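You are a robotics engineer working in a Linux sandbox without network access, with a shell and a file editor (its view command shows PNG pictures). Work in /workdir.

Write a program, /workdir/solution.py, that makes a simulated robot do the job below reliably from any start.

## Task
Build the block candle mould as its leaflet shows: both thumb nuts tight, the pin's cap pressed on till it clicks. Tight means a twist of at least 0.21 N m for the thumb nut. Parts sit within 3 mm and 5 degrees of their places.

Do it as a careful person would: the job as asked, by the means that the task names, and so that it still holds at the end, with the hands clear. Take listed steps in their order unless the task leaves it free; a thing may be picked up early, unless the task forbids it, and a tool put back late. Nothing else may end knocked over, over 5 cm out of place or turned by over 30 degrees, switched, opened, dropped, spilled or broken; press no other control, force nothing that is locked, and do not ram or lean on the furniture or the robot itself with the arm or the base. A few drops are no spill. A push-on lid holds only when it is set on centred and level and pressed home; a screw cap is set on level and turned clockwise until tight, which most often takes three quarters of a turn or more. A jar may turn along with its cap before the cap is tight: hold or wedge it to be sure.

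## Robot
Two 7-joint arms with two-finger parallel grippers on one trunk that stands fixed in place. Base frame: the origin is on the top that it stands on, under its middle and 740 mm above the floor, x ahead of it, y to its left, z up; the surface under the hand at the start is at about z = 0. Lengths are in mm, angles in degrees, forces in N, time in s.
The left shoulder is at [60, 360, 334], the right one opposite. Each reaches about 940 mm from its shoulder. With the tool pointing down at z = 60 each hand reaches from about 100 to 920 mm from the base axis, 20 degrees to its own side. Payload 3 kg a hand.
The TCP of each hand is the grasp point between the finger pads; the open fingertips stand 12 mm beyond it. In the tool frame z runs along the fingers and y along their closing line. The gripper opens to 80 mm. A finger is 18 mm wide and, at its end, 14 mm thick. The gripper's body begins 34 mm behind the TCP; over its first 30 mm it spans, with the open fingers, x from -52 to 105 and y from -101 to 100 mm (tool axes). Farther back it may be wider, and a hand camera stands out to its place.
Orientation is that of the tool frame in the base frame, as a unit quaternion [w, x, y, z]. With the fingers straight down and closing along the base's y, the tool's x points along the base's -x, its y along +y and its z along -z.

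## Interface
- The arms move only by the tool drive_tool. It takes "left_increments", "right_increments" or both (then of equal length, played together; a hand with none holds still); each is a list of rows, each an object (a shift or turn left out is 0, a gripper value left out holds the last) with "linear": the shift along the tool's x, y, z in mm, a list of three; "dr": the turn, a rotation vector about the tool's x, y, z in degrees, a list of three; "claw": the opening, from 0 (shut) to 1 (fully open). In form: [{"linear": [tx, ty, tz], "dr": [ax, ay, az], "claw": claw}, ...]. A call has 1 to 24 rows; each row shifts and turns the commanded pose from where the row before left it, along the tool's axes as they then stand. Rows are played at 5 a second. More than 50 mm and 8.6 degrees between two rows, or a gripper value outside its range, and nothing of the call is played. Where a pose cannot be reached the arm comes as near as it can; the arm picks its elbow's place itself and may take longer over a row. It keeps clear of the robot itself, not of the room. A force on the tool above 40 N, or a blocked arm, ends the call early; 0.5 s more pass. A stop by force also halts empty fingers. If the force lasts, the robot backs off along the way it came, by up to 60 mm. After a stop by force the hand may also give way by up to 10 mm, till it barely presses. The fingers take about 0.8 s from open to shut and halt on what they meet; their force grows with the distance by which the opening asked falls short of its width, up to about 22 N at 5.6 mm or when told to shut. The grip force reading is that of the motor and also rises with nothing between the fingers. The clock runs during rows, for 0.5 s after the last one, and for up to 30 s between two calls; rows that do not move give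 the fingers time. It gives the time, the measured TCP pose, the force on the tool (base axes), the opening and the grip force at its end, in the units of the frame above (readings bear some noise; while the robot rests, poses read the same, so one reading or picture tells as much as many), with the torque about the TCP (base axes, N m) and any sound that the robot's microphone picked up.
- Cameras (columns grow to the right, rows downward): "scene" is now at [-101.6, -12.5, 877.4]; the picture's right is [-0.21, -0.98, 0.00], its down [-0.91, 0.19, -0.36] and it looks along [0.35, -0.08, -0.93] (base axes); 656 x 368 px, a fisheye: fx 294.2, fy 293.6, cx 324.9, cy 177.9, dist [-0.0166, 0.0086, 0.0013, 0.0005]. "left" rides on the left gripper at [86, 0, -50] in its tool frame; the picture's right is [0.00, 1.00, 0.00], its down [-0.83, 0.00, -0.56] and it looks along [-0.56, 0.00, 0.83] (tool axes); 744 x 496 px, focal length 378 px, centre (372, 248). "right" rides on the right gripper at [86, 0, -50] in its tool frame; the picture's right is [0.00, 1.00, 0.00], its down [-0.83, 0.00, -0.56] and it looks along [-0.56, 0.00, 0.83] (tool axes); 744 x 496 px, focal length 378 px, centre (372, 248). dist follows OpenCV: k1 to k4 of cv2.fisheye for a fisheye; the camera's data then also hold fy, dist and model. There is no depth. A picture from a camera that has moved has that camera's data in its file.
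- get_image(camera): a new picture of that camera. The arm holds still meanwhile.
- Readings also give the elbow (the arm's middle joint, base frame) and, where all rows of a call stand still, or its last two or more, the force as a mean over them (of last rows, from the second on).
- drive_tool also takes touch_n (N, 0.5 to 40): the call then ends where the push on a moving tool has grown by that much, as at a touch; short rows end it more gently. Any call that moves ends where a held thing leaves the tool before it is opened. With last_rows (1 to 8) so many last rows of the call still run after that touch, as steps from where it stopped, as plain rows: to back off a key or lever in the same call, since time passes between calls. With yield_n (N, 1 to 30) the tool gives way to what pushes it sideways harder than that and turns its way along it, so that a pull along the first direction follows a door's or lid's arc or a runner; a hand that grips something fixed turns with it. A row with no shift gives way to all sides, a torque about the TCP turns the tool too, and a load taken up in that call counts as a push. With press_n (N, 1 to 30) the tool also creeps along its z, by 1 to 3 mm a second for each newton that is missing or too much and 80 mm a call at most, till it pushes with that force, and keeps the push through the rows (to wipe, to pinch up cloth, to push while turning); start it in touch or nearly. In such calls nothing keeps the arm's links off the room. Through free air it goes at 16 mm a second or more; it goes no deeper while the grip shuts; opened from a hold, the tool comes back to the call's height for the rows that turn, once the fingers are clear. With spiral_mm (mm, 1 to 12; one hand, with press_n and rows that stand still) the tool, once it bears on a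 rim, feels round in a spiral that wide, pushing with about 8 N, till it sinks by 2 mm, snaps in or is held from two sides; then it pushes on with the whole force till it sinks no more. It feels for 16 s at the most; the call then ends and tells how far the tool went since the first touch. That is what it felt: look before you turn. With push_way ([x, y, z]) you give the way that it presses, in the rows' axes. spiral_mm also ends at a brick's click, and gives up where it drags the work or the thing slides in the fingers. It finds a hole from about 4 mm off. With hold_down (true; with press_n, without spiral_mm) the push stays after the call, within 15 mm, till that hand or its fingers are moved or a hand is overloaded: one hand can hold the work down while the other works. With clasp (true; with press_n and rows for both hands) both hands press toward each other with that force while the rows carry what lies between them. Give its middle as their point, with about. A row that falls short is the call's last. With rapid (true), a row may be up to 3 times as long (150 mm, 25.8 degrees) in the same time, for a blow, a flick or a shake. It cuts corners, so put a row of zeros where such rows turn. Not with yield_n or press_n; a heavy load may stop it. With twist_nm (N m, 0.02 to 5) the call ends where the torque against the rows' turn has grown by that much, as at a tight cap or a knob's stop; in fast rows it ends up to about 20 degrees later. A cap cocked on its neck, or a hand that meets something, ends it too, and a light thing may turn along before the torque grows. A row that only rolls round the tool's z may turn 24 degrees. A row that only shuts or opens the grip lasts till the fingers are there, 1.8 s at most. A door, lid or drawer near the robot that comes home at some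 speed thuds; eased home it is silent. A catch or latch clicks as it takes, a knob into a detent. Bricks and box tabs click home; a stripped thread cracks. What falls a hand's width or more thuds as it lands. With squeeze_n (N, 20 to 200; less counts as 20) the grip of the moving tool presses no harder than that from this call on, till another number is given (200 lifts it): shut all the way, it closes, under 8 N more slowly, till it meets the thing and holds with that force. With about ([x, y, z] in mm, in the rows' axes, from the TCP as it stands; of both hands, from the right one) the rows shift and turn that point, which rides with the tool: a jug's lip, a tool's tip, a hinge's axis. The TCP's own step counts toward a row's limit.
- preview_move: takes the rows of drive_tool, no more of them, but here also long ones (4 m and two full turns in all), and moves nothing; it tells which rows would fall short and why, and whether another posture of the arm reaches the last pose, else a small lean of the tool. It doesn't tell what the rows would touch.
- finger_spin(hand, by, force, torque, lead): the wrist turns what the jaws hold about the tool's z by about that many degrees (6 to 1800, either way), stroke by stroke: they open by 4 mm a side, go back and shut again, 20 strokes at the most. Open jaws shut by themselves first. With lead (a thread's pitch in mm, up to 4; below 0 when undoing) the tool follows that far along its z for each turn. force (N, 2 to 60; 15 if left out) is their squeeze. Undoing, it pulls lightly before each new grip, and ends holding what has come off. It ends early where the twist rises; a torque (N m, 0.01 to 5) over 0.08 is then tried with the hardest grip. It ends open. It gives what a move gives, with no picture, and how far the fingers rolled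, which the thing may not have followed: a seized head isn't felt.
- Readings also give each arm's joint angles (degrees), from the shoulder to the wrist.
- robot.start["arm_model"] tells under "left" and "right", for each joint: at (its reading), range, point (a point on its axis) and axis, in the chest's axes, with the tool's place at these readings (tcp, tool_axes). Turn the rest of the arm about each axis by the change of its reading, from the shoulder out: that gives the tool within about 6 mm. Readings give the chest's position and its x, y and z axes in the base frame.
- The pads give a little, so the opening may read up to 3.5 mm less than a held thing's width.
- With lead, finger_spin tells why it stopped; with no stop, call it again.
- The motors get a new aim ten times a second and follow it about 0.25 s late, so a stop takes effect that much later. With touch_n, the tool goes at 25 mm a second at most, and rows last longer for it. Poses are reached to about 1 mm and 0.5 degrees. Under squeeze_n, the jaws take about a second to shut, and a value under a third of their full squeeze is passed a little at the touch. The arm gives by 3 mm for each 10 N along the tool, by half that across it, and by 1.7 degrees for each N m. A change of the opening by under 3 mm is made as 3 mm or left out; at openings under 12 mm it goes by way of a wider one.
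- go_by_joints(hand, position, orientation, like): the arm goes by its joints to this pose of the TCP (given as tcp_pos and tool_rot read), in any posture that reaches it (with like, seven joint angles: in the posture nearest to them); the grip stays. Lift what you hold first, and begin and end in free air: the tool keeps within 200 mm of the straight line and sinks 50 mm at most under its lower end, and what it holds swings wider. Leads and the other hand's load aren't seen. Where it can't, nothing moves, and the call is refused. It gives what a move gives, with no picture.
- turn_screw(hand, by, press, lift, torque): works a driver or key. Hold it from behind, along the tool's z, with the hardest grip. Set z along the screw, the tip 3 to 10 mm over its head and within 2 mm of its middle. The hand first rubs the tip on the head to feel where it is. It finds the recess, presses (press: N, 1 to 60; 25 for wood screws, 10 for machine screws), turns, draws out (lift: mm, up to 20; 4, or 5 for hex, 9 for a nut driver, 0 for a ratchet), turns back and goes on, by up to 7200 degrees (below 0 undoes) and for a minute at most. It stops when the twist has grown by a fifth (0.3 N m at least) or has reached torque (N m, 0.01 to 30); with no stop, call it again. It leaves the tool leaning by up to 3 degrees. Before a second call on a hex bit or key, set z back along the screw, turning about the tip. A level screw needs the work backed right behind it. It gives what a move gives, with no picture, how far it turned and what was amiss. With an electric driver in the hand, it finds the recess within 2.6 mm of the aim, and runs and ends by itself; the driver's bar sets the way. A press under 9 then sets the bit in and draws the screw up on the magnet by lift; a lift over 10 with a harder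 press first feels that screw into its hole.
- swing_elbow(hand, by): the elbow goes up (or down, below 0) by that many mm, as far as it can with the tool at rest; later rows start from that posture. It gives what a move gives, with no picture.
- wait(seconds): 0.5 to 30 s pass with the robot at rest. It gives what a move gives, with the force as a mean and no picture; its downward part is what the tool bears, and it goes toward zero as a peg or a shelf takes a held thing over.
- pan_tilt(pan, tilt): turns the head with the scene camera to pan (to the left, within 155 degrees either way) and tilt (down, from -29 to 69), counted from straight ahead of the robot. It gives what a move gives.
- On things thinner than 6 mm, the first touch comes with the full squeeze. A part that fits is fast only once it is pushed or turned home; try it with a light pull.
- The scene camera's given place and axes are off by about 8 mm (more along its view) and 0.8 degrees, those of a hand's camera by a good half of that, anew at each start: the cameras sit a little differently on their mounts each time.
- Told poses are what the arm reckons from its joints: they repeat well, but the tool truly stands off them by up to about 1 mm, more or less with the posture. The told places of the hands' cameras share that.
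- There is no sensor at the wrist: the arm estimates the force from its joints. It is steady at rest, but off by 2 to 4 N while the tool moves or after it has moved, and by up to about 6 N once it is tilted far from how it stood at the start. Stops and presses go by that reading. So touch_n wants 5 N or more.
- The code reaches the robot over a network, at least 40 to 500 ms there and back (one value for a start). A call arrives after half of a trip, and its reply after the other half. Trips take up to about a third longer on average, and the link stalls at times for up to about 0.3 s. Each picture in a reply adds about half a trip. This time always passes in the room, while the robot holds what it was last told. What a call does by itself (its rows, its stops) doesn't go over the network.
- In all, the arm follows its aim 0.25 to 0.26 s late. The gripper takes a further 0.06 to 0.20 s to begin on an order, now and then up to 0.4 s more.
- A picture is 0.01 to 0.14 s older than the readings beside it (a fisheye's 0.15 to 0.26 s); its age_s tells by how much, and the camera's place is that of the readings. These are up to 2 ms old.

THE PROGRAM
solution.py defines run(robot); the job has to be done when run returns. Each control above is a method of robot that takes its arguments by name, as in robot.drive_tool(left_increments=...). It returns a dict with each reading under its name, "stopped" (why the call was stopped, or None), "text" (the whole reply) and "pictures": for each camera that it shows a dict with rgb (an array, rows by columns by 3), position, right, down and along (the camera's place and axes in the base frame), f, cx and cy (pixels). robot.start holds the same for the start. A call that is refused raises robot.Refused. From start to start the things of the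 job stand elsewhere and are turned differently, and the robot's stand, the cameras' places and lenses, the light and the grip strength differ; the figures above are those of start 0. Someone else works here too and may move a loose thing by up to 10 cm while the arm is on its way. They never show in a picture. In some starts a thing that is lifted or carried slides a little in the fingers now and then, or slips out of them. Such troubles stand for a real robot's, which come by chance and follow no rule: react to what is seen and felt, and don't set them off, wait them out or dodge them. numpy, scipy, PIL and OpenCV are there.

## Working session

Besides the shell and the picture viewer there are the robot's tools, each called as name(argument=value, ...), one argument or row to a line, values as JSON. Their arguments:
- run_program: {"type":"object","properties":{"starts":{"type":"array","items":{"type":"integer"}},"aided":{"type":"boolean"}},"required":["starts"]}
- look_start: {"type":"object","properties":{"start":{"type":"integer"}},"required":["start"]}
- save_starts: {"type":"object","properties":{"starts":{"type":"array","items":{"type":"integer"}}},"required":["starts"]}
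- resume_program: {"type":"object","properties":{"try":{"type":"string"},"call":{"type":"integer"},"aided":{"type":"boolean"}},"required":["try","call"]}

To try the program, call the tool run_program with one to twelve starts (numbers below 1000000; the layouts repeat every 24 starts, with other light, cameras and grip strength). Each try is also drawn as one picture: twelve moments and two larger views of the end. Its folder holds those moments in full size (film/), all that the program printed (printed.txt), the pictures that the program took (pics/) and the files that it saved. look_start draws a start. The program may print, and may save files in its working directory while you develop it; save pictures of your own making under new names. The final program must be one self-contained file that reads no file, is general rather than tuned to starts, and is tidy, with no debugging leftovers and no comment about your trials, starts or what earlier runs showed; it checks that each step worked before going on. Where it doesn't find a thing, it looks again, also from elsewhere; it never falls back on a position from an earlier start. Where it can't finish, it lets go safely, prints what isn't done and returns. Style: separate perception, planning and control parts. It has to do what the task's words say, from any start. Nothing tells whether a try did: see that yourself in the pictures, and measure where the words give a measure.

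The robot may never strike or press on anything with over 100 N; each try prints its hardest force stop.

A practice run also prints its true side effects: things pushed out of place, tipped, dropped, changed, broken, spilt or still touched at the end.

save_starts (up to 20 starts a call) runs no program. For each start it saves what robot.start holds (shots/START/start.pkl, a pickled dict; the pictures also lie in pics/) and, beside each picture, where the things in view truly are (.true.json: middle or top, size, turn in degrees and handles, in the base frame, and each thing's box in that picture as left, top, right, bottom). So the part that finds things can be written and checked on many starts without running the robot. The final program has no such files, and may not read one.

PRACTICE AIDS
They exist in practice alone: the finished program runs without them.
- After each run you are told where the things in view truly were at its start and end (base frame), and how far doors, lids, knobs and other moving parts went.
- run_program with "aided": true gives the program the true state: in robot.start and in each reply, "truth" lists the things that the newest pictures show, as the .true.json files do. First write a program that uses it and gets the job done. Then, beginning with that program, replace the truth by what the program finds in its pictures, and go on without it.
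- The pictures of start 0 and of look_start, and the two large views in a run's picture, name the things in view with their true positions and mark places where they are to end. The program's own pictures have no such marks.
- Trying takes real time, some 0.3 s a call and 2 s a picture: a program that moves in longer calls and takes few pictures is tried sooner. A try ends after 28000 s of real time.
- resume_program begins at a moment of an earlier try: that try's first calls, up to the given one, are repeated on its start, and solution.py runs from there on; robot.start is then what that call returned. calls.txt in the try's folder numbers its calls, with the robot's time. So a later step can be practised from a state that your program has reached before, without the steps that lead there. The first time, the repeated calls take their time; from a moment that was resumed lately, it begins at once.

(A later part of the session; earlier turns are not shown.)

```bash
cd /workdir && cat src/50_planner*
```

```text
class Clutter:
    """Points on the skins of the things that an arm has to keep clear of."""

    def __init__(self, things, *others):
        self.points = np.concatenate([[(0, 0, -999)], *others,
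                                      *(carry(thing.pose, thing.kind.shape.skin) for thing in things)])
        self.tree = cKDTree(self.points[::3])

    def distance(self, points):
        return np.minimum(self.tree.query(points, distance_upper_bound=150)[0], 150)

    def near(self, pose, reach):
        """The points within a level reach of a pose."""
        return self.points[np.linalg.norm(self.points[:, :2] - pose[:2, 3], axis=1) < reach]


class Scene:
    """What the program knows of the things on the table. A part in a hand is not among them."""

    def __init__(self):
        self.things, self.table = [], None
        self.rests = []  # the seats on which the frame and the bar were laid out
        self.strangers = np.zeros((0, 3))  # points on things that are no part of the job

    def all_of(self, kind):
        return [thing for thing in self.things if thing.kind is kind]

    @property
    def placed(self):
        """The things whose places are known."""
        return [thing for thing in self.things if not thing.astray and not (thing.on and thing.on.astray)]

    def blockers(self, *without):
        return [(thing.pose, thing.kind.shape.solids) for thing in self.placed if thing not in without]

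    def clutter(self, without=None, filled=()):
        """The clutter without one thing, as it will be once some more seats are filled."""
        coming = [Thing(seat.kind, seat.pose) for seat in filled]
        things = [thing for thing in self.things if thing is not without]
        return Clutter(things + coming, self.strangers, ArmModel.PEDESTALS)

    def ground(self, thing):
        """Lays a fallen thing flat and on its ground, where the pictures show it a hair off that."""
        shape, flat = thing.kind.shape, flattened(thing.pose, thing.middle)
        is_flat = thing.kind.period and np.abs(carry(flat - thing.pose, shape.corners)).max() < 4
        pose, supports = (flat, self.blockers(thing, *self.all_of(LEAFLET))) if is_flat else (thing.pose, ())
        rise = Ground(thing.middle, supports).resting(shape, pose, np.zeros((1, 3)))[0, 2]
        if (-3 if is_flat else -1.5) < rise < 4:
            thing.put(shift(z=rise) @ pose)

    def vacant(self, kind, seats=None):
        """Those of some seats, or else of the rack's slots, that are for a kind and have none like it in them."""
        seats = rack_slots(*self.all_of(RACK)) if seats is None else seats
        return [seat for seat in seats if seat.kind is kind and not self.is_taken(kind, seat.pose)]

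    def is_taken(self, kind, pose):
        """Whether a known thing of a kind's shape is about where one at some pose would be."""
        middle = Thing(kind, pose).middle
        return any(np.linalg.norm((thing.middle - middle) * [1, 1, 0.6]) < 14
                   for thing in self.placed if thing.kind.shape is kind.shape)


@dataclass(eq=False)
class Route:
    """A way between a gate high over the table and a pose for work, from which it rises straight up."""
    side: str
    gate: np.ndarray
    above: np.ndarray
    lifted: np.ndarray
    work: np.ndarray
    stroke: list  # the poses that the hand has to go through from the pose for work
    posture: np.ndarray  # at the gate
    cost: float


@dataclass(eq=False)
class Move:
    """How one arm takes a part to a seat."""
    thing: Thing
    hold: Hold
    fetch: Route
    seat: Seat
    twin: np.ndarray
    drop: float
    bring: Route
    cost: float


GATE_HEIGHT = 330.0
ROOM = box((-400, 680), (-1000, 540), (-400, 1400))  # the arms stay within this
PARKED = {'left': np.array([0, -54, 0, 132, 0, 102, 0.0]), 'right': np.array([-18, -42, -28, 126, -20, 95, -12.0])}
ARM_COSTS = {'right': 0.0, 'left': 2.0}
STROKE = 60.0  # how far a nut is turned in one grip
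STROKES = THREAD / LEAD * 360 / STROKE  # how many of these take it down to the bar
# How a route may bow on its way up: a climb with a step and a tilt toward a heading, which is 0 away from the
# shoulder, and then the height of its gate.
BOWS = [(40, *bow, GATE_HEIGHT) for bow in ((0, 0, 0), (45, 0, 0), (0, 15, 0), (90, 0, 0), (-45, 0, 0),
                                            (40, 15, 70), (40, 15, -70), (-90, 0, 0), (0, -15, 0))]
BOWS += [(130, 100, 0, 0, GATE_HEIGHT), (170, 116, -36, -11, 190), (125, 160, -35, 0, 190)]
WIDE_BOWS = [(climb, step, tilt, heading, height) for height, heading, (climb, step), tilt in itertools.product(
    (GATE_HEIGHT, 190), sorted(range(-150, 181, 30), key=abs), ((25, 70), (130, 60), (40, 130), (110, 130)), (0, -25))]


def gap_to_solids(points, pose, solids):
    """The least distance from some points to each of some boxes at a pose, up to 10 mm."""
    local = pose[:3, :3].T @ points.T - (pose[:3, 3] @ pose[:3, :3])[:, None]
    low, high = solids[:, 0].min(axis=0) - 10, solids[:, 1].max(axis=0) + 10
    near = ((local > low[:, None]) & (local < high[:, None])).all(axis=0)
    return box_distance(local.T[near], solids).min(axis=0, initial=10) if near.any() else np.full(len(solids), 10.0)


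def hand_is_clear(points, poses, opening):
    solids, berths = hand_solids(opening), ArmModel.BERTHS
    points = np.r_[points, berths[np.abs(berths[:, 1] - poses[0][1, 3]) < 300]]
    needed = np.where(np.arange(len(solids)) < 6, 0.8, 4.0)
    for pose in poses:
        lowest = pose[2, 3] + (solids * pose[2, :3]).min(axis=1).sum(axis=1)
        if (lowest < needed).any() or (
                gap_to_solids(points[points[:, 2] > lowest.min() - 5], pose, solids) < needed).any():
            return False
    return True


def opening_for(hold, taking):
    return min(80.0, max(hold.width + (16 if taking else 8), 13))


def holds_as_it_lies(thing, clutter):
    """More holds for a part that has fallen: from above, with the fingertips as low as its ground allows."""
    kind, near = thing.kind, clutter.near(thing.pose, 400)
    found = [Hold(shift(z=kind.height) @ turn(x=180) @ hold.pose, hold.width, hold.cost, True)
             for hold in kind.holds if hold.rough and tilt_of(thing.pose) > 170]
    seeds = [hold for hold in kind.holds if hold.pose[2, 2] < -0.999]
    for flip, seed, share, pitch in itertools.product(kind.flips, seeds, (0.55, 0.75, 1), (0, 20, -12, -24, 35, 46)):
        height = share * kind.height if share < 1 else min(seed.pose[2, 3], kind.height - 3)
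        pose = thing.pose @ flip @ shift(z=height - seed.pose[2, 3]) @ seed.pose
        across = pose[:3, 1].copy()
        down = unit(across[2] * across - UP)
        pose[:3, :3] = np.c_[np.cross(across, down), across, down]
        for sink in (15, 8, 4, 2.5, 1.2, 0.4) if abs(across[2]) < 0.72 else ():
            work = pose @ shift(z=min(sink - tip_depth(pitch), 0)) @ turn(y=pitch)
            if hand_is_clear(near, [work], opening_for(seed, True)):
                cost = seed.cost + 6 * abs(across[2]) + 2 * share - 1
                found += [Hold(inverse(thing.pose) @ work, seed.width, cost + 5 * rough, rough)
                          for rough in (False, True)]
                break
    return found


def holds_for(thing, clutter):
    return thing.kind.holds + (holds_as_it_lies(thing, clutter) if thing.fallen else [])


def presses_on(thing):
    """Ways to set the shut fingertips on a part as it lies, on its middle or toward its corners."""
    skin, found, spots = carry(thing.pose, thing.kind.shape.skin), [], [thing.middle]
    for spot in thing.middle + 0.6 * (carry(thing.pose, thing.kind.shape.corners) - thing.middle):
        if all(np.linalg.norm((spot - other)[:2]) > 20 for other in spots):
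            spots.append(spot)
    for rank, spot in enumerate(spots):
        top = shift(*spot[:2], skin[np.linalg.norm((skin - spot)[:, :2], axis=1) < 17, 2].max(initial=0))
        found += [Hold(inverse(thing.pose) @ top @ hold.pose, 0, hold.cost + 2 * bool(rank))
                  for hold in DRAGS if hand_is_clear(skin, [top @ hold.pose], 0)]
    return found


def on_table(kind, pose):
    """A part's pose, moved till the part rests on the table with its middle over the origin."""
    return shift(*-carry(pose, [0, 0, kind.height / 2])[:2], -carry(pose, kind.shape.skin)[:, 2].min()) @ pose


def tipped(kind, hold, tilt):
    """How a hand can set a part on the table so near to a tilt that it falls that way: one pose, or none."""
    leeway, drop = (14, 0.5) if tilt else (32, 5)
    poses = [FINGERS_DOWN @ turn(y=pitch) @ inverse(hold.pose) for pitch in range(-40, 71, 2)]
    for pose in sorted(poses, key=lambda pose: abs(tilt_of(pose) - tilt)):
        if abs(tilt_of(pose) - tilt) > leeway:
            break
        for low in (shift(z=height) @ on_table(kind, pose) for height in (0, drop)):
            if hand_is_clear(np.zeros((0, 3)), [low @ hold.pose], opening_for(hold, False)):
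                return [low]
    return []


def stroke_poses(axis, start, angle=STROKE):
    """The poses of a tool that turns a nut clockwise about an upright axis."""
    pivot = shift(*axis[:3, 3])
    return [pivot @ turn(z=-turned) @ inverse(pivot) @ start
            for turned in np.linspace(0, angle, int(abs(angle) / 7.6) + 2)]


def along(step):
    """The motion of a tool that goes through a step, as a function of its first pose."""
    return lambda start: between(start, shift(*step) @ start, 10)


class Planner:
    """Chooses the arm, the hold and the arm's postures for each move of a part."""

    def __init__(self, scene, models):
        self.scene, self.models = scene, models
        self.refused = []  # the routes that the robot said it can't follow
        self.other_arm = {side: models[other].balls(PARKED[other]) for side, other in itertools.permutations(models)}

    def gaps(self, side, postures, clutter):
        """For each posture, the arm's gaps to its own body, to the other arm and to the room's things."""
        model = self.models[side]
        balls = model.balls(postures)
        room, links = -box_distance(balls, [ROOM])[..., 0], (model.LINK_OF >= 3) & (model.LINK_OF <= 6)
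        clear = np.minimum(balls[:, links, 2] - 12, clutter.distance(balls[:, links]) - 7)
        room[:, links] = np.minimum(room[:, links], clear)
        return np.c_[model.own_gap(balls), model.gap_to_arm(balls, self.other_arm[side]),
                     (room - model.RADII)[:, model.LINK_OF >= 3].min(axis=1)]

    def load_gaps(self, side, postures, load):
        """For each posture, the gap between a held part's points and the robot."""
        return self.models[side].load_gap(postures, load, self.other_arm[side])

    def strain(self, side, postures, clutter):
        """How awkward each posture is; infinite where the arm is at a limit or too near anything."""
        model, strain = self.models[side], np.full(len(postures), np.inf)
        usable = np.nan_to_num(model.slack(postures).min(axis=1)) >= 1.5
        if usable.any():
            postures = postures[usable]
            agility = np.linalg.svd(model.jacobians(postures)[1], compute_uv=False)[:, -1]
            gaps = self.gaps(side, postures, clutter) - [0, 3, 0]
            margins = np.c_[model.slack(postures) / 15, (agility - 15) / 50, (gaps + 2) / [42, 45, 27]]
            costs = 4 * (np.clip(1 - margins, 0, 1) ** 2).sum(axis=1) + np.clip(6 - gaps, 0, 8).sum(axis=1) / 2
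            costs += np.abs(postures[:, [2, 4]]).sum(axis=1) / 300
            strain[usable] = np.where(margins.min(axis=1) > 0, costs, np.inf)
        return strain

    def stances(self, side, pose, clutter):
        """The usable postures for a pose, easiest first, and their strains."""
        postures = self.models[side].postures(pose)
        strain = self.strain(side, postures, clutter)
        order = np.argsort(strain)[:np.isfinite(strain).sum()]
        return postures[order], strain[order]

    def trace(self, side, starts, poses, clutter, load=None):
        """Follows poses from several postures. Gives the last postures and the cost of each way."""
        model = self.models[side]
        chain = model.follow(starts, poses)
        worst = self.strain(side, chain.reshape(-1, 7), clutter).reshape(-1, len(starts)).max(axis=0)
        costs = np.maximum(0.3 * worst, worst - 3) + 2.5 * (np.nan_to_num(model.slack(chain)).min(axis=(0, 2)) < 8)
        usable = np.isfinite(costs)
        if load is not None and usable.any():
            gaps = self.load_gaps(side, chain[::-2, usable].reshape(-1, 7), load).reshape(-1, usable.sum())
            costs[usable] += np.maximum(10 - gaps.min(axis=0), 0) / 2
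        return chain[-1], costs

    def sweep_is_clear(self, side, start, end, clutter, load):
        """Whether the arm and its load stay in free air while the joints turn evenly."""
        model = self.models[side]
        postures = np.linspace(start, end, int(np.abs(end - start).max() / 4) + 2)
        hand, tools = model.LINK_OF == 7, model.frames(postures)[-1]
        gaps = [*self.gaps(side, postures, clutter).T,
                (clutter.distance(model.balls(postures)[:, hand]) - model.RADII[hand]).min(axis=1),
                tools[:, 2, 3] - GATE_HEIGHT + 60]
        if load is not None:
            gaps += [clutter.distance([carry(tool, load) for tool in tools]).min(axis=1),
                     self.load_gaps(side, postures, load)]
        return all(gap.min() >= min(12, gap[0], gap[-1]) - 1 for gap in gaps)

    def way(self, side, start, end, load=None):
        """Postures that lead from one posture in free air to another. The load is a held part's points."""
        clutter = self.scene.clutter()
        if self.sweep_is_clear(side, start, end, clutter, load):
            return [end]
        chance = np.random.default_rng(0)
        for spread in (20, 35, 55):
            vias = start + chance.uniform(0.2, 0.8, (1500, 1)) * (end - start) + chance.normal(0, spread, (1500, 7))
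            tools = self.models[side].frames(vias)[-1]
            vias = vias[(tools[:, 2, 3] > GATE_HEIGHT) & (tools[:, 2, 2] < -0.4)]
            vias = vias[self.strain(side, vias, clutter) < 5]
            vias = sorted(vias, key=lambda via: np.linalg.norm(via - start) + np.linalg.norm(via - end))[:30]
            firsts = [via for via in vias if self.sweep_is_clear(side, start, via, clutter, load)]
            lasts = [via for via in vias if self.sweep_is_clear(side, via, end, clutter, load)]
            for first, last in sorted(itertools.product(firsts, lasts), key=lambda pair: pair[0] is not pair[1]):
                if self.sweep_is_clear(side, first, last, clutter, load):
                    return [first, end] if first is last else [first, last, end]
        return None

    def route(self, side, kind, hold, work, rise, opening, clutter, limit=np.inf, stroke=()):
        """The easiest route by which a hand gets to a part and away again, with it or without, or None."""
        model, near = self.models[side], clutter.near(work, 300)
        if not hand_is_clear(near, [work, *stroke], opening):
            return None
        starts, strain = self.stances(side, work, clutter)
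        lifted = between(work, shift(z=rise) @ work, 12)
        if not len(starts) or strain[0] > limit or not hand_is_clear(near, lifted, opening):
            return None
        some = np.unique((np.linspace(0, 1, 26) ** 1.5 * (len(starts) - 1)).astype(int))
        strain = strain[some] + (2 * self.trace(side, starts[some], stroke, clutter)[1] if stroke else 0)
        starts = model.follow(starts[some], lifted[::-2][::-1])[-1]
        usable = np.isfinite(strain + self.strain(side, starts, clutter))
        starts, strain, best = starts[usable], strain[usable], None
        with_part = np.r_[near, carry(work @ inverse(hold.pose), kind.shape.skin)]
        outward = bearing(model.shoulder, work[:3, 3])
        load = None if kind is BASE else carry(inverse(hold.pose), kind.shape.sketch)

        def load_gap(pose):
            return gap_to_solids(near, pose @ inverse(hold.pose), kind.shape.solids).min()

        least_gap = min(3, load_gap(lifted[-1]) - 1)
        for climb, step, tilt, heading, height in BOWS + WIDE_BOWS * hold.rough if usable.any() else ():
            pivot = upright(*lifted[-1][:3, 3], outward + heading)
            above = pivot @ shift(step, 0, climb) @ turn(y=tilt) @ inverse(pivot) @ lifted[-1]
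            gate = shift(z=max(height - above[2, 3], 1)) @ above
            way = between(lifted[-1], above, 15) + between(above, gate, 30)
            if hand_is_clear(with_part, way, opening) and all(load_gap(pose) > least_gap for pose in way):
                ends, costs = self.trace(side, starts, way, clutter, load)
                costs += strain + abs(step) / 150 + abs(tilt) / 25 + 2 * (height < GATE_HEIGHT)
                costs += self.doubt(side, work, ends)
                if costs.min() < (np.inf if best is None else best.cost):
                    best = Route(side, gate, above, lifted[-1], work, stroke, ends[costs.argmin()], costs.min())
                if costs.min() < strain.min() + 1:
                    break
        return best

    def doubt(self, side, work, postures):
        """What it costs more to try a route like some that were refused."""
        costs = np.zeros(len(postures))
        for route in self.refused:
            if route.side == side and apart(route.work, work) < 20 and tilt_of(inverse(route.work) @ work) < 10:
                same = (np.abs(postures - route.posture).max(axis=1) < 20) & is_near(route.work, work, 3, 3)
                costs += np.where(same, np.inf, 1.2)
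        return costs

    def direct(self, thing, seats, grip=None, filled=(), routes=None):
        """The easiest move of a part to one of the seats in one hold, or None.

        With a grip, the part is in that hand already. The move is made once some more seats are filled.
        Routes that were planned before in the same scene can be handed in.
        """
        clutter, kind, best = self.scene.clutter(thing, filled), thing.kind, None
        routes = {} if routes is None else routes

        def route(side, hold, work, rise, opening, limit, sweep=None):
            key = side, rise, opening, *work.round(2).ravel()
            if key not in routes:
                stroke = () if sweep is None else along(sweep)(work)
                routes[key] = self.route(side, kind, hold, work, rise, opening, clutter, limit, stroke)
            return routes[key]

        options = [(grip.side, grip.hold)] if grip else itertools.product(ARM_COSTS, holds_for(thing, clutter))
        for side, hold in sorted(options, key=lambda option: ARM_COSTS[option[0]] + option[1].cost):
            spent = ARM_COSTS[side] + hold.cost
            limit = np.inf if best is None else best.cost - spent - 0.8
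            if limit < 0:
                break
            ends, fetch = list(self.ends(seats, hold, clutter)), None
            if ends and not grip:
                rise = 6 if hold.rough else 36 if thing.on and kind is BAR else 25
                fetch = route(side, hold, thing.pose @ hold.pose, rise, opening_for(hold, True), 2 * limit)
                if fetch is None:
                    continue
                spent += 0.5 * fetch.cost
            for seat, twin, drop, work in ends:
                bring = route(side, hold, work, seat.depth - drop + 16, opening_for(hold, False), limit, seat.sweep)
                cost = np.inf if bring is None else spent + bring.cost + drop / 25
                cost += 0 if seat.tilt is None else abs(tilt_of(twin) - seat.tilt) / 5
                if cost < (np.inf if best is None else best.cost):
                    best = Move(thing, hold, fetch, seat, twin, drop, bring, cost)
        return best

    @staticmethod
    def ends(seats, hold, clutter):
        """The ways in which the hand has room to set a part on a seat: with the least drop for each twin."""
        twins = None
        for seat in seats:
            near = clutter.near(seat.pose, 300)
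            if twins is None:
                twins = seat.kind.twins if seat.tilt is None else tipped(seat.kind, hold, seat.tilt)
            for twin in () if hold.rough and seat.on else twins:
                for drop in seat.drops:
                    work = shift(z=drop) @ seat.pose @ twin @ hold.pose
                    if hand_is_clear(near, [work], opening_for(hold, False)):
                        yield seat, twin, drop, work
                        break

    def free_spots(self, thing, filled=()):
        """Where a part can be set down: in the rack or on its rest, or on bare table where the arms have most room."""
        slots = self.scene.vacant(thing.kind) + self.scene.vacant(thing.kind, self.scene.rests)
        return slots + (self.bare_spots(thing, filled) if thing.fallen or not slots else [])

    def bare_spots(self, thing, filled=()):
        """Seats on the table, where a long part that has fallen lies, and any other part stands."""
        kind, clutter, lies = thing.kind, self.scene.clutter(thing, filled), thing.fallen and thing.kind in RACKED
        rest = on_table(kind, turn(x=lies * (94 if kind is PIN else 90)))
        radius = np.linalg.norm(carry(rest, kind.shape.corners)[:, :2], axis=1).max()
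        spots = lattice(20, 180, 500, 0) + [320, -200, 0]
        spots = spots[(self.scene.table.room(spots) > radius + 8) & (clutter.distance(spots) > radius + 15)]
        yaws = np.arange(0, 360 / len(kind.flips) if lies else kind.period or 1, 45)
        return [Seat(kind, upright(*spot, yaw) @ rest, 0) for spot in self.roomiest(spots, clutter) for yaw in yaws]

    def roomiest(self, spots, clutter):
        """Those few of some spots on the table, well apart, where the arms have most room, best first."""
        reach, chosen = np.linalg.norm(spots[:, :2] - self.models['right'].shoulder[:2], axis=1), []
        merit = (clutter.distance(spots + [0, 0, 90]) + np.minimum(clutter.distance(spots), 70)
                 - np.maximum(np.abs(reach - 440) - 130, 0))
        for spot in spots[np.argsort(-merit)]:
            if len(chosen) < 8 and all(np.linalg.norm(spot - other) > 60 for other in chosen):
                chosen.append(spot)
        return chosen

    def relay(self, thing, seats, grip=None, filled=()):
        """A move that sets a part down where a direct move can take it to one of the seats, or None."""
        best, found, routes = None, dict(vars(thing)), {}
        for spot in self.free_spots(thing, filled):
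            thing.put(spot.pose)
            second = self.direct(thing, seats, None, filled)
            vars(thing).update(found)
            first = second and self.direct(thing, [spot], grip, (), routes)
            if first:
                first.cost += second.cost + 3
                if best is None or first.cost < best.cost:
                    best = first
                if second.cost < 6:
                    break
        return best

    def tip_over(self, thing, grip=None):
        """A move that turns a fallen part from its head onto its side, or from there upright, or None."""
        spots = {tuple(spot.pose[:3, 3]) for spot in self.bare_spots(thing)}
        seats = [Seat(thing.kind, upright(*spot, yaw), 0, tilt=90 * (tilt_of(thing.pose) > 120))
                 for spot in spots for yaw in range(0, 360, 45)]
        return self.direct(thing, seats, grip)

    def can_take(self, thing, clutter):
        return any(self.route(side, thing.kind, hold, thing.pose @ hold.pose, 6, opening_for(hold, True), clutter)
                   for side, hold in itertools.product(ARM_COSTS, holds_for(thing, clutter)))

    def move(self, things, seats, grip=None):
        """The next move toward having one of some parts on one of some seats, or None."""
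        for thing in things:
            if thing.fallen:
                self.scene.ground(thing)
        things = [thing for thing in things if grip or thing.on or self.can_take(thing, self.scene.clutter(thing))]
        moves = [self.direct(thing, seats, grip) for thing in things]
        if not any(move and move.cost < 12 for move in moves):
            moves += [self.tip_over(thing, grip) if thing.overturned else self.relay(thing, seats, grip)
                      for thing in things]
        return min(filter(None, moves), key=lambda move: move.cost, default=None)

    def access(self, part, place, choices, motion=lambda work: ()):
        """The easiest of some holds for work on a part that stays on its ground and the route to it, or None.

        The motion gives the poses that the hand has to go through from its pose for work.
        """
        clutter, best, least = self.scene.clutter(part), None, np.inf
        for side, hold in itertools.product(ARM_COSTS, choices):
            spent, work = ARM_COSTS[side] + hold.cost, place @ hold.pose
            if not hold.rough and spent < least:
                route = self.route(side, part.kind, hold, work, 30, opening_for(hold, False), clutter,
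                                   least - spent, motion(work))
                if route and spent + route.cost < least:
                    best, least = (hold, route), spent + route.cost
        return best

    def steps_out(self, thing, clutter):
        """For each direction, the level steps through which a part can slide to bare table."""
        kind, start = thing.kind, thing.middle * [1, 1, 0]
        near, skin = clutter.near(thing.pose, 400), carry(thing.pose, kind.shape.skin)
        least_gap = min(gap_to_solids(near, thing.pose, kind.shape.solids).min(), 6) - 1.5
        for way in np.c_[ring(1, 24), np.zeros(24)]:
            ahead, steps = start + way * (((skin - start) @ way).max() + 10), []
            for step in np.outer(np.arange(10, 181, 10), way):
                if gap_to_solids(near, shift(*step) @ thing.pose, kind.shape.solids).min() < least_gap:
                    break
                if step @ way >= 30 and self.scene.table.room(ahead + step) > 0:
                    steps.append(step)
            yield np.reshape(steps, (-1, 3))

    def drag(self, thing):
        """A level step that takes a part out into the open and the access for sliding it so, or None."""
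        clutter, start = self.scene.clutter(thing), thing.middle * [1, 1, 0]
        spots = self.roomiest(start + np.concatenate(list(self.steps_out(thing, clutter))), clutter)
        choices = sorted(presses_on(thing), key=lambda hold: hold.cost)
        for sure, step in itertools.product((True, False), [spot - start for spot in spots]):
            if self.can_take(thing.moved(step), clutter) is sure:
                access = self.access(thing, thing.pose, choices, along(step))
                if access:
                    return step, access
        return None

    def rake(self, thing, bar):
        """A move that brings the bar's end behind a part, to push it out into the open from there, or None."""
        clutter, start, seats = self.scene.clutter(thing), thing.middle * [1, 1, 0], []
        skin = carry(thing.pose, thing.kind.shape.skin) - start
        for steps, end, tilt in itertools.product(self.steps_out(thing, clutter), (-1, 1), (0, 25)):
            for step in steps[np.linalg.norm(steps, axis=1) < 125][::-1]:
                tip = upright(*start[:2], 3, bearing((0, 0), step) - 90) @ shift(-10 * end, min(skin @ unit(step)) - 14)
                pose = tip @ turn(y=-tilt * end) @ shift(90 * end)
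                if all(gap_to_solids(clutter.near(swept, 120), swept, BAR.shape.solids).min() > 3
                       for swept in [pose, *along(step)(pose)]):
                    seats.append(Seat(BAR, pose, 0, sweep=step))
                    break
        seats = [seat for seat in seats if self.scene.table.room(start + 1.2 * seat.sweep) > 15]
        return self.direct(bar, [seat for seat in seats if self.can_take(thing.moved(seat.sweep), clutter)])

    def elbow_room(self, base, enough=280):
        """Places a little farther out for a base that is not far enough from the shoulders, best first."""
        columns = np.array([ArmModel.MAST[0, :2], *(model.shoulder[:2] for model in self.models.values())])
        clutter, skin, found = self.scene.clutter(base), carry(base.pose, BASE.shape.skin), []

        def distances(step):
            return np.linalg.norm(base.pose[:2, 3] + step[:2] - columns, axis=1)

        now = distances(np.zeros(2))[1:].min()
        for step in lattice(7, 42, 42, 0) if now < enough else ():
            gap = clutter.distance(skin[::3] + np.outer(np.linspace(0.25, 1, 4), step)[:, None]).min(axis=1)
            gain = min(distances(step)[1:].min(), enough + 50) - now
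            if gain > 15 and gap[-1] > 12 and gap.min() > 8 and np.linalg.norm(step) < 45:
                merit = gain + min(distances(step)[0], 280) + min(gap[-1], 40) / 3 - np.linalg.norm(step) / 4
                found.append((merit, step))
        return [base.pose[:3, 3] * [1, 1, 0] + step for _, step in sorted(found, key=lambda pair: -pair[0])][:24:3]
```

```bash
cd /workdir && cat src/60_control* && tail -n 70 runs/062_start127/log.txt | cut -c1-220
```

```text
# ================================================================================================
# Control
# ================================================================================================

class Link:
    """The connection to the robot. It keeps the latest readings and counts the clicks that were heard."""

    def __init__(self, robot):
        self.robot, self.readings, self.clicks = robot, robot.start, 0

    def call(self, name, **arguments):
        try:
            reply = getattr(self.robot, name)(**arguments)
        except self.robot.Refused as refusal:
            raise Refusal(f'{name} was refused: {refusal}') from None
        if 'clock' in reply:
            self.readings = reply
        sounds = ' '.join(line for line in reply['text'].splitlines() if line.startswith('heard'))
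        self.clicks += 'snap' in sounds or 'click' in sounds
        return reply


def camera_pose(picture):
    pose = shift(*picture['position'])
    pose[:3, :3] = Rotation.from_matrix(np.c_[picture['right'], picture['down'], picture['along']]).as_matrix()
    return pose


def tool_pose(readings, side):
    pose = shift(*readings[f'{side}_tcp_pos'])
    pose[:3, :3] = Rotation.from_quat(np.roll(readings[f'{side}_tool_rot'], -1)).as_matrix()
    return pose


def rows_through(poses):
    """The rows that take the tool from the first pose through the others."""
    steps = [as_step(inverse(start) @ end) for start, end in zip(poses, poses[1:])]
    return [{'linear': step[:3].tolist(), 'dr': step[3:].tolist()} for step in steps]


def claw(opening):
    return {'claw': float(np.clip(opening / 80, 0, 1))}


class Arm:
    """One arm with its gripper and its camera."""

    def __init__(self, link, side, model, told_mount):
        self.link, self.side, self.model = link, side, model
        self.told_mount, self.mount, self.zeros, self.calibrated = told_mount, told_mount, np.zeros(7), False
        self.grip = None

    def reading(self, name):
        return np.array(self.link.readings[f'{self.side}_{name}'], float)

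    @property
    def posture(self):
        return self.reading('joint angles')

    @property
    def tool(self):
        """The tool's pose as told, corrected for the errors of the joints' zeros."""
        return tool_pose(self.link.readings, self.side) @ self.model.strays(self.posture, self.zeros)[0]

    @property
    def opening(self):
        return float(self.reading('gripper_width'))

    def look(self):
        """A new picture. The tool's turn is taken from the camera's axes, which are told more finely."""
        if self.has_lost_part:
            raise Trouble(f'the fingers of the {self.side} hand have closed to {self.opening:.0f} mm')
        picture = self.link.call('get_image', camera=self.side)['pictures'][self.side]
        tool = camera_pose(picture) @ inverse(self.told_mount)
        tool[:3, 3] = self.reading('tcp_pos')
        tool = tool @ self.model.strays(self.posture, self.zeros)[0]
        view = View(picture, tool, self.mount, self.opening, self.posture)
        return view if self.grip is None else self.grip.watch(view)

    def correct(self, views):
        """Applies the calibration to pictures that were taken before it."""
        for view in views:
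            view.mount = self.model.strays(view.posture, self.zeros)[0] @ self.mount

    @property
    def has_lost_part(self):
        return self.grip is not None and abs(self.opening - self.grip.opening) > min(3, self.grip.opening / 2)

    @property
    def load(self):
        """Points on the part in the hand, in the tool's frame, or None."""
        return self.grip and carry(self.grip.pose, self.grip.thing.kind.shape.skin[::5])

    def play(self, rows, **options):
        return self.link.call('drive_tool', **{f'{self.side}_increments': rows}, **options)

    def drive(self, poses, **options):
        """Moves the tool through poses, one to a row. Gives why it was stopped, or None."""
        rows = rows_through([self.tool, *poses])
        for first in range(0, len(rows), 24):
            stopped = self.play(rows[first:first + 24], **options)['stopped']
            if stopped:
                return stopped
        return None

    def can_reach(self, poses):
        rows = rows_through([self.tool, *poses])
        return 'fall short' not in self.link.call('preview_move', **{f'{self.side}_increments': rows})['text']

    def glide(self, goal, pace=12.0, **options):
        """Moves the tool in a straight line through free air and lets it come to rest."""
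        for _ in range(2):
            stopped = self.drive([*between(self.tool, goal, pace, 5), goal], **options)
            if stopped and not ('touch_n' in options and is_near(self.tool, goal, 3.5, 2)):
                raise (Trouble if self.has_lost_part else Bump)(f'the {self.side} hand was stopped: {stopped}')
            if stopped or is_near(self.tool, goal, 2, 1.5):
                return
        if not is_near(self.tool, goal, 4, 2.5):
            raise Shortfall(f'the {self.side} hand fell short of its aim')

    def approach(self, pose, points, within=0.35):
        """Comes down onto a pose, anew till some points of the tool's frame are plumb over their aims.

        The joints stick on short steps, so each correction is made on a way up and down again.
        """
        for _ in range(6):
            miss = np.linalg.norm((carry(self.tool, points) - carry(pose, points))[:, :2], axis=1).max()
            if miss <= within:
                break
            aim = self.tool @ nudge((1 if miss > 1 else 0.7) * as_step(inverse(self.tool) @ pose))
            self.drive([shift(z=height) @ aim for height in (3, 6, 4, 2, 0)])

    def lower(self, depth, pace=2.0, **options):
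        """Moves the aim straight down, or up for a depth below 0. Gives why it was stopped, or None."""
        return self.drive(between(self.tool, shift(z=-depth) @ self.tool, pace), **options)

    def sink(self, height, pace=2.0, **options):
        """Moves straight down to a height and eases off if it is held up. Gives how far above that it is."""
        stopped = self.lower(self.tool[2, 3] - height, pace, **options)
        short = self.tool[2, 3] - height
        if short > 1.5 and not stopped:
            self.lower(1 - short)
        return short

    def feel(self, reach, force):
        """Presses down and feels round in a spiral for a hole."""
        self.play([{}] * 2, press_n=force, spiral_mm=reach, push_way=(-self.tool[2, :3]).tolist())

    def press(self, height, force):
        """Presses down in short steps, no lower than a height, till something clicks, and eases off."""
        clicks, idle, aim = self.link.clicks, self.reading('wrist_force')[2], self.tool[2, 3]
        while self.link.clicks == clicks and self.reading('wrist_force')[2] - idle < force and aim > height - 25:
            aim -= 1.2
            if self.lower(1.2):
                return
            if self.tool[2, 3] < height:
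                break
        self.lower(min(aim - self.tool[2, 3], 0), 4)

    def haul(self, step):
        """Drags what the hand holds along a level step, till the fingers ride up on it. Gives how far it went."""
        start, aim, grip, idle = self.tool, self.tool[:3, 3], self.opening, self.reading('wrist_force')
        for _ in range(16):
            gone, force = (self.tool - start)[:3, 3], self.reading('wrist_force') - idle
            left = (step - gone) * [1, 1, 0]
            if left @ unit(step) < 3 or self.opening < grip - 3 or np.linalg.norm(force) > 27 or gone[2] > 2.5:
                break
            move = 4 * unit(left) + UP * np.clip(force[2] / 5, 0, 1)
            if self.drive(between(self.tool, shift(*move) @ self.tool, 2)):
                aim = self.tool[:3, 3]
                break
            aim = aim + move
        self.drive([shift(*self.tool[:3, 3] - aim) @ self.tool])
        return (self.tool - start)[:3, 3] * [1, 1, 0]

    def drag(self, step):
        """Bears lightly on what lies under the fingertips and slides it through a level step. Gives how far."""
        self.sink(self.tool[2, 3] - 12, touch_n=6)
        start = self.tool
        self.drive(between(start, shift(*step) @ start, 4), press_n=8, push_way=(-start[2, :3]).tolist())
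        return (self.tool - start)[:3, 3] * [1, 1, 0]

    def jog(self):
        """Knocks what lies loose between the open fingers from side to side."""
        start, sways = shift(z=1) @ self.tool, np.outer((1, -1, 1), (2, 3.3, 4, 5, 6, 6))
        self.drive([start @ shift(y=sway) for sway in (*sways.flat, 0, 0)])

    def swing(self, posture):
        pose = self.model.frames(posture)[-1][0]
        quaternion = np.roll(Rotation.from_matrix(pose[:3, :3]).as_quat(), 1)
        reply = self.link.call('go_by_joints', hand=self.side, position=pose[:3, 3].tolist(),
                               orientation=quaternion.tolist(), like=posture.tolist())
        if reply['stopped']:
            raise Trouble(f'the {self.side} arm was stopped: {reply["stopped"]}')

    def open(self, opening):
        self.play([claw(opening), {}])

    def shut(self):
        self.open(0)


class Wrench:
    """Turns a nut with the hardest grip, stroke by stroke, from the pose that the hand has."""

    def __init__(self, arm, axis, opening):
        self.arm, self.axis, self.start, self.opening = arm, axis, arm.tool, opening
        self.push = 0.0  # the force on the hand at the end of the last turn

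    def stroke(self, angle=STROKE, **options):
        """Grips, turns clockwise through an angle, lets go and turns back. Gives whether a twist ended the turn."""
        arm, poses = self.arm, stroke_poses(self.axis, self.start, angle)
        poses = [shift(z=-down) @ pose for down, pose in zip(np.linspace(0, 0.7, len(poses)), poses)]
        if not is_near(arm.tool, self.start, 1.8, 2):
            arm.glide(self.start)
        stopped = arm.play([claw(0), *rows_through(poses)], **options)['stopped']
        width, self.push = arm.opening, np.linalg.norm(arm.reading('wrist_force'))
        log('  stroke', options, stopped, width, round(self.push), round(yaw_of(self.start @ inverse(arm.tool))))
        if stopped:
            poses = [*stroke_poses(self.axis, self.start, yaw_of(self.start @ inverse(arm.tool)))[:-1], arm.tool]
        arm.play([claw(self.opening), *rows_through(poses[::-1])])
        if self.push > 22 or abs(width - 26.5) > 3:
            raise Trouble(f'the grip on a nut was {width:.0f} mm wide and pushed with {self.push:.0f} N')
        return 'torque' in (stopped or '')

    def tighten(self, seat, twist):
        """Runs a seat's nut down and draws it on till the fingers slip. Gives whether it then takes a twist at once.

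        The reading of the twist is noisy, so it counts only where it has ended three strokes out of four.
        """
        while seat.strokes < STROKES / 2:
            self.stroke()
            seat.strokes += 1
        for rounds in range(5):
            felt = []
            while sum(felt[-4:]) < 3:
                if len(felt) > 0.7 * STROKES:
                    return False
                felt.append(self.stroke(twist_nm=twist))
                seat.strokes += not felt[-1]
            self.stroke(0.6 * STROKE)
            if self.push < 10:  # else the fingers roll off the nut, and would drag the mould along
                self.stroke(0.6 * STROKE)
            if rounds and len(felt) <= 4:
                return True
        return False

    def undo(self):
        """Turns a nut that has caught its thread back, till a light pull lifts it off. It stays in the grip."""
        arm, poses = self.arm, stroke_poses(self.axis, self.start, -STROKE / 2)
        for _ in range(12):
            arm.play([claw(0), *rows_through(poses)])
            if not arm.lower(-10, 1, touch_n=7):
                return arm.glide(shift(z=10) @ self.start)
            arm.open(self.opening)
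            arm.glide(self.start)
        raise Trouble('a nut does not come off its stud')


class Pilot:
    """Takes the arms through free air and along routes. One arm works while the other is parked."""

    def __init__(self, arms, planner):
        self.arms, self.planner, self.working, self.route = arms, planner, arms['right'], None

    def begin(self):
        for arm in self.arms.values():
            arm.glide(shift(-60, 0, max(400 - arm.tool[2, 3], 0)) @ arm.tool, pace=30)
        self.arms['left'].swing(PARKED['left'])

    def park(self):
        self.travel(self.working, PARKED[self.working.side])

    def travel(self, arm, posture):
        if self.working is not arm:
            self.park()
            self.working = arm
        start = arm.posture
        way = self.planner.way(arm.side, start, posture, arm.load)
        if way is None:
            raise Refusal(f'there is no free way for the {arm.side} arm')
        for end in way:
            for stage in np.linspace(start, end, int(np.abs(end - start)[:6].max() / 70) + 2)[1:]:
                self.swing(arm, start, stage)
                start = stage

    def swing(self, arm, start, end, splits=2):
        """A swing by the joints. One that the robot refuses is made in halves."""
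        try:
            arm.swing(end)
        except Refusal:
            if not splits:
                raise
            self.swing(arm, start, (start + end) / 2, splits - 1)
            self.swing(arm, (start + end) / 2, end, splits - 1)

    def enter(self, route):
        """Goes to a route's gate and has the robot check the way down from there and up again."""
        arm, way = self.arms[route.side], [route.above, route.lifted, route.work, *route.stroke[::-4][::-1]]
        try:
            self.travel(arm, route.posture)
            arm.play([{}])
            if not arm.can_reach([*way, *way[-2::-1], route.gate]):
                raise Refusal(f'the {arm.side} arm would fall short on its way down')
        except Refusal:
            self.planner.refused.append(route)
            raise
        self.route = route

    def leave(self, until='gate'):
        """Goes straight up and then back along the route that was entered, if any."""
        arm, route = self.working, self.route
        if route is not None:
            stages = [(shift(z=route.lifted[2, 3] - arm.tool[2, 3]) @ arm.tool, 6), (route.above, 12)]
            for goal, pace in stages + [(route.gate, 20)] * (until == 'gate'):
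                if goal is route.gate or arm.tool[2, 3] < goal[2, 3] - 3:
                    with contextlib.suppress(Shortfall):
                        arm.glide(goal, pace)
            if until == 'gate':
                self.route = None
871 1545s drive r 5  p [409.6 -27.   38.7] z [0. 0.] F [ 0.4 -2.   1.1] M [ 0.19 -0.01  0.04] w 35.1   
872 image right
   track 484 cap [868, 870, 872] d [-0.99  0.27  0.55  0.   -0.   -0.  ] z 0.6 sup 0.86 146
873 1547s drive r 8 {'touch_n': 9} p [408.2 -26.9  14.3] z [-0.01  0.  ] F [-0.5 -0.3  1.9] M [-0.07 -0.07  0.21] w 35.1 [ 42  28   1 138  -2  14  45]  
874 1548s drive r 2  p [408.1 -26.9  14.4] z [-0.01  0.  ] F [-0.6 -0.3  2.2] M [-0.08 -0.09  0.21] w 16.8   
  gripped 16.8
875 1550s drive r 6  p [408.3 -27.2  38.6] z [-0.01  0.  ] F [-0.2 -1.4  1.3] M [ 0.14 -0.13  0.  ] w 16.8   
876 1552s drive r 5  p [411.  -27.1  78.2] z [-0.   -0.01] F [ 0.4 -1.4  1.1] M [-0.17  0.04 -0.01] w 16.8   
877 1555s drive r 14  p [408.3 -28.6 330.6] z [0.01 0.01] F [ 0.7 -2.1  1.7] M [ 0.23 -0.03 -0.06] w 16.8 [ 40 -11   3 132   1  59  43]  
878 1556s drive r 2  p [411.3 -27.8 330. ] z [-0. -0.] F [ 0.5 -1.7  1.9] M [0.02 0.08 0.25] w 16.8   
879 image right
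   track 485 cap [879] d [-0.09  0.11 -0.16  0.01  0.    0.  ] z 316.4 sup 1.0 26
880 1560s go_by r 0  p [ 259.5 -129.6  330.1] z [-0.    0.01] F [-0.4 -1.9  0.3] M [0.19 0.05 0.13] w 16.8 [-15 -74  49 155  47  92 -45]  
881 1560s drive r 1  p [ 259.5 -129.6  330.2] z [-0.  0.] F [-0.4 -2.1  0.3] M [0.21 0.05 0.14] w 16.8   
882 preview_move every row is in reach
883 image right
   track 486 cap [883] d [-0.1   0.07 -0.17  0.    0.01  0.  ] z 316.8 sup 1.0 25
   track 487 base [883] d [-0.67  0.37 -0.43  0.    0.02  0.01] z -0.4 sup 0.76 139
   track 488 base [883] d [-0.17  2.46 -2.36  0.    0.01  1.19] z -2.4 sup 0.61 132
   track 489 pin [883] d [ 0.14 -0.01  0.01  0.   -0.04 -0.  ] z 25.6 sup 0.88 34
884 1564s drive r 11  p [ 260.  -130.5  214.2] z [ 0.   -0.01] F [ 0.5 -1.6  0.5] M [0.17 0.23 0.14] w 16.0 [-12 -72  68 164  64  79 -46]  
885 1565s drive r 4  p [ 238.8 -112.1  213.9] z [-0.  0.] F [-0.2 -2.4  1.9] M [ 0.19 -0.06 -0.04] w 16.0   
886 image right
   track 490 cap [886] d [-0.3   0.07 -0.45  0.01  0.01  0.  ] z 200.1 sup 1.0 24
887 1568s drive r 7  p [ 280.9 -148.1  214.1] z [ 0.   -0.01] F [ 0.3 -1.2  1.1] M [-0.02  0.04  0.03] w 16.0 [-17 -71  67 164  63  77 -51]  
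888 image right
   track 491 cap [888] d [-0.31  0.08 -0.47  0.01  0.01  0.  ] z 200.2 sup 1.0 24
889 1570s drive r 4  p [ 259.3 -130.5  213.5] z [ 0. -0.] F [ 0.1 -1.8 -1.1] M [ 0.22 -0.01  0.01] w 16.0   
890 image right
   track 492 cap [890] d [-0.31  0.08 -0.46  0.01  0.01  0.  ] z 199.6 sup 1.0 24
   track 493 base [886, 888, 883, 890] d [-0.21  0.3   0.26  0.02  0.05  0.13] z 0.3 sup 0.88 440
   track 494 pin [886, 888, 883, 890] d [ 0.32  0.21 -0.13  0.24 -0.41 -0.  ] z 26.1 sup 0.79 209
   track 495 pin [886, 888, 883, 890] d [ 0.57  0.43 -0.6   0.34 -0.4  -0.  ] z 25.7 sup 0.82 210
891 1573s drive r 8  p [ 259.7 -131.1  173.5] z [-0.01 -0.  ] F [ 0.4 -2.1  1.2] M [ 0.1   0.1  -0.09] w 16.0 [-14 -70  76 166  71  74 -48]  
892 image right
   track 496 cap [892] d [-0.22 -0.19 -0.33 -0.01  0.01 -0.  ] z 159.7 sup 0.25 24
  SLID [ 0.07 -0.    1.08 -0.01 -2.93 -0.  ]
   track 497 base [886, 888, 883, 890, 892] d [-0.19  0.32  0.3   0.02  0.06  0.12] z 0.3 sup 0.88 511
   track 498 pin [886, 888, 883, 890, 892] d [ 0.29  0.21 -0.09  0.23 -0.44 -0.  ] z 26.2 sup 0.77 261
   track 499 pin [886, 888, 883, 890, 892] d [ 0.56  0.38 -0.46  0.3  -0.47 -0.  ] z 25.8 sup 0.82 261
893 1576s drive r 3  p [ 260.1 -131.3  165.2] z [-0.03 -0.05] F [ 1.8 -2.9  1.3] M [0.26 0.18 0.2 ] w 16.0   
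894 image right
   track 500 cap [894] d [ 0.    0.06 -0.    0.    0.    0.  ] z 150.6 sup 1.0 24
   track 501 base [886, 888, 890, 892, 894] d [-0.04  0.31  0.4   0.02  0.06  0.09] z 0.4 sup 0.9 434
   track 502 pin [886, 888, 890, 892, 894] d [ 0.25  0.27 -0.17  0.27 -0.49 -0.  ] z 26.2 sup 0.79 252
   track 503 pin [886, 888, 890, 892, 894] d [ 0.44  0.41 -0.67  0.29 -0.42 -0.  ] z 25.7 sup 0.84 252
895 1579s drive r 4  p [ 259.7 -132.8  160.1] z [-0.04 -0.05] F [ 2.1 -2.6  0.7] M [0.16 0.27 0.12] w 16.0   
896 1581s drive r 5  p [ 259.5 -131.2  161. ] z [-0.04 -0.05] F [ 0.5 -1.   1.1] M [0.05 0.03 0.04] w 16.0   
897 1582s drive r 5  p [ 259.2 -132.   159.9] z [-0.04 -0.04] F [ 0.7 -1.5  1.1] M [ 0.17 -0.02  0.14] w 16.0   
898 1584s drive r 5  p [ 259.2 -132.1  160.3] z [-0.04 -0.04] F [-0.2 -1.4  1.9] M [ 0.06 -0.11  0.15] w 16.0   
899 1586s drive r 5  p [ 259.5 -131.6  160.1] z [-0.04 -0.05] F [ 1.4 -1.5  2.4] M [0.17 0.09 0.05] w 16.0   
900 1587s drive r 3  p [ 259.9 -131.4  154.9] z [-0.04 -0.05] F [ 1.9 -1.1  1.6] M [0.08 0.2  0.  ] w 16.0   
  probe short 0.4
901 1588s drive r 5 {'touch_n': 7} p [ 259.9 -131.   151.6] z [-0.04 -0.05] F [ 2.9 -0.8  1.7] M [ 0.15  0.1  -0.11] w 16.0  stopped in row 5 (right hand): the force on the tool changed by as much as was asked; the comma
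  down 0.6
902 1590s drive r 2  p [ 259.9 -131.   151.6] z [-0.04 -0.05] F [ 2.2 -1.4  1.9] M [ 0.07  0.21 -0.08] w 26.1   
903 1591s drive r 5  p [ 259.7 -131.4  174.3] z [-0.04 -0.05] F [ 1.3 -2.3 -0.4] M [ 0.08  0.15 -0.14] w 26.1   
904 1593s drive r 5  p [ 260.  -130.1  213.9] z [-0. -0.] F [-0.1 -0.9  0.4] M [-0.09 -0.1  -0.22] w 26.1   
905 image right
906 1595s drive r 7  p [ 259.5 -130.6  329.4] z [0. 0.] F [ 1.2 -0.9  0.7] M [ 0.09 -0.09 -0.14] w 26.1 [-14 -74  49 155  47  91 -45]  
907 image right
   track 504 base [907, 905] d [-0.26  0.5   0.1   0.01  0.04  0.04] z 0.1 sup 0.82 211
   track 505 base [907, 905] d [-0.33  0.51  0.05  0.03  0.11  0.05] z 0.0 sup 0.85 211
   track 506 cap [907, 905] d [-0.86 -0.21  0.23 -0.02 -0.    0.  ] z 136.3 sup 0.87 99
  sits [-1.15 -0.76  0.23 -0.02 -0.    0.  ]
=== checkpoint t14 call 907
908 1598s go_by r 0  p [ 319.1 -330.9  499.7] z [0.08 0.07] F [ 0.2 -2.3  0.8] M [0.16 0.11 0.  ] w 26.1 [-17 -58  11 140  14  93 -29]  
909 1600s go_by r 0  p [ 226.9 -669.9  500.9] z [-0.05  0.01] F [ 0.4 -1.6  0.2] M [ 0.16  0.15 -0.07] w 26.1 [-19 -42 -28 126 -20  95 -13]  
## Not done: the nut is not in its place.
cpu 255 wall 2271 clock 1600
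```

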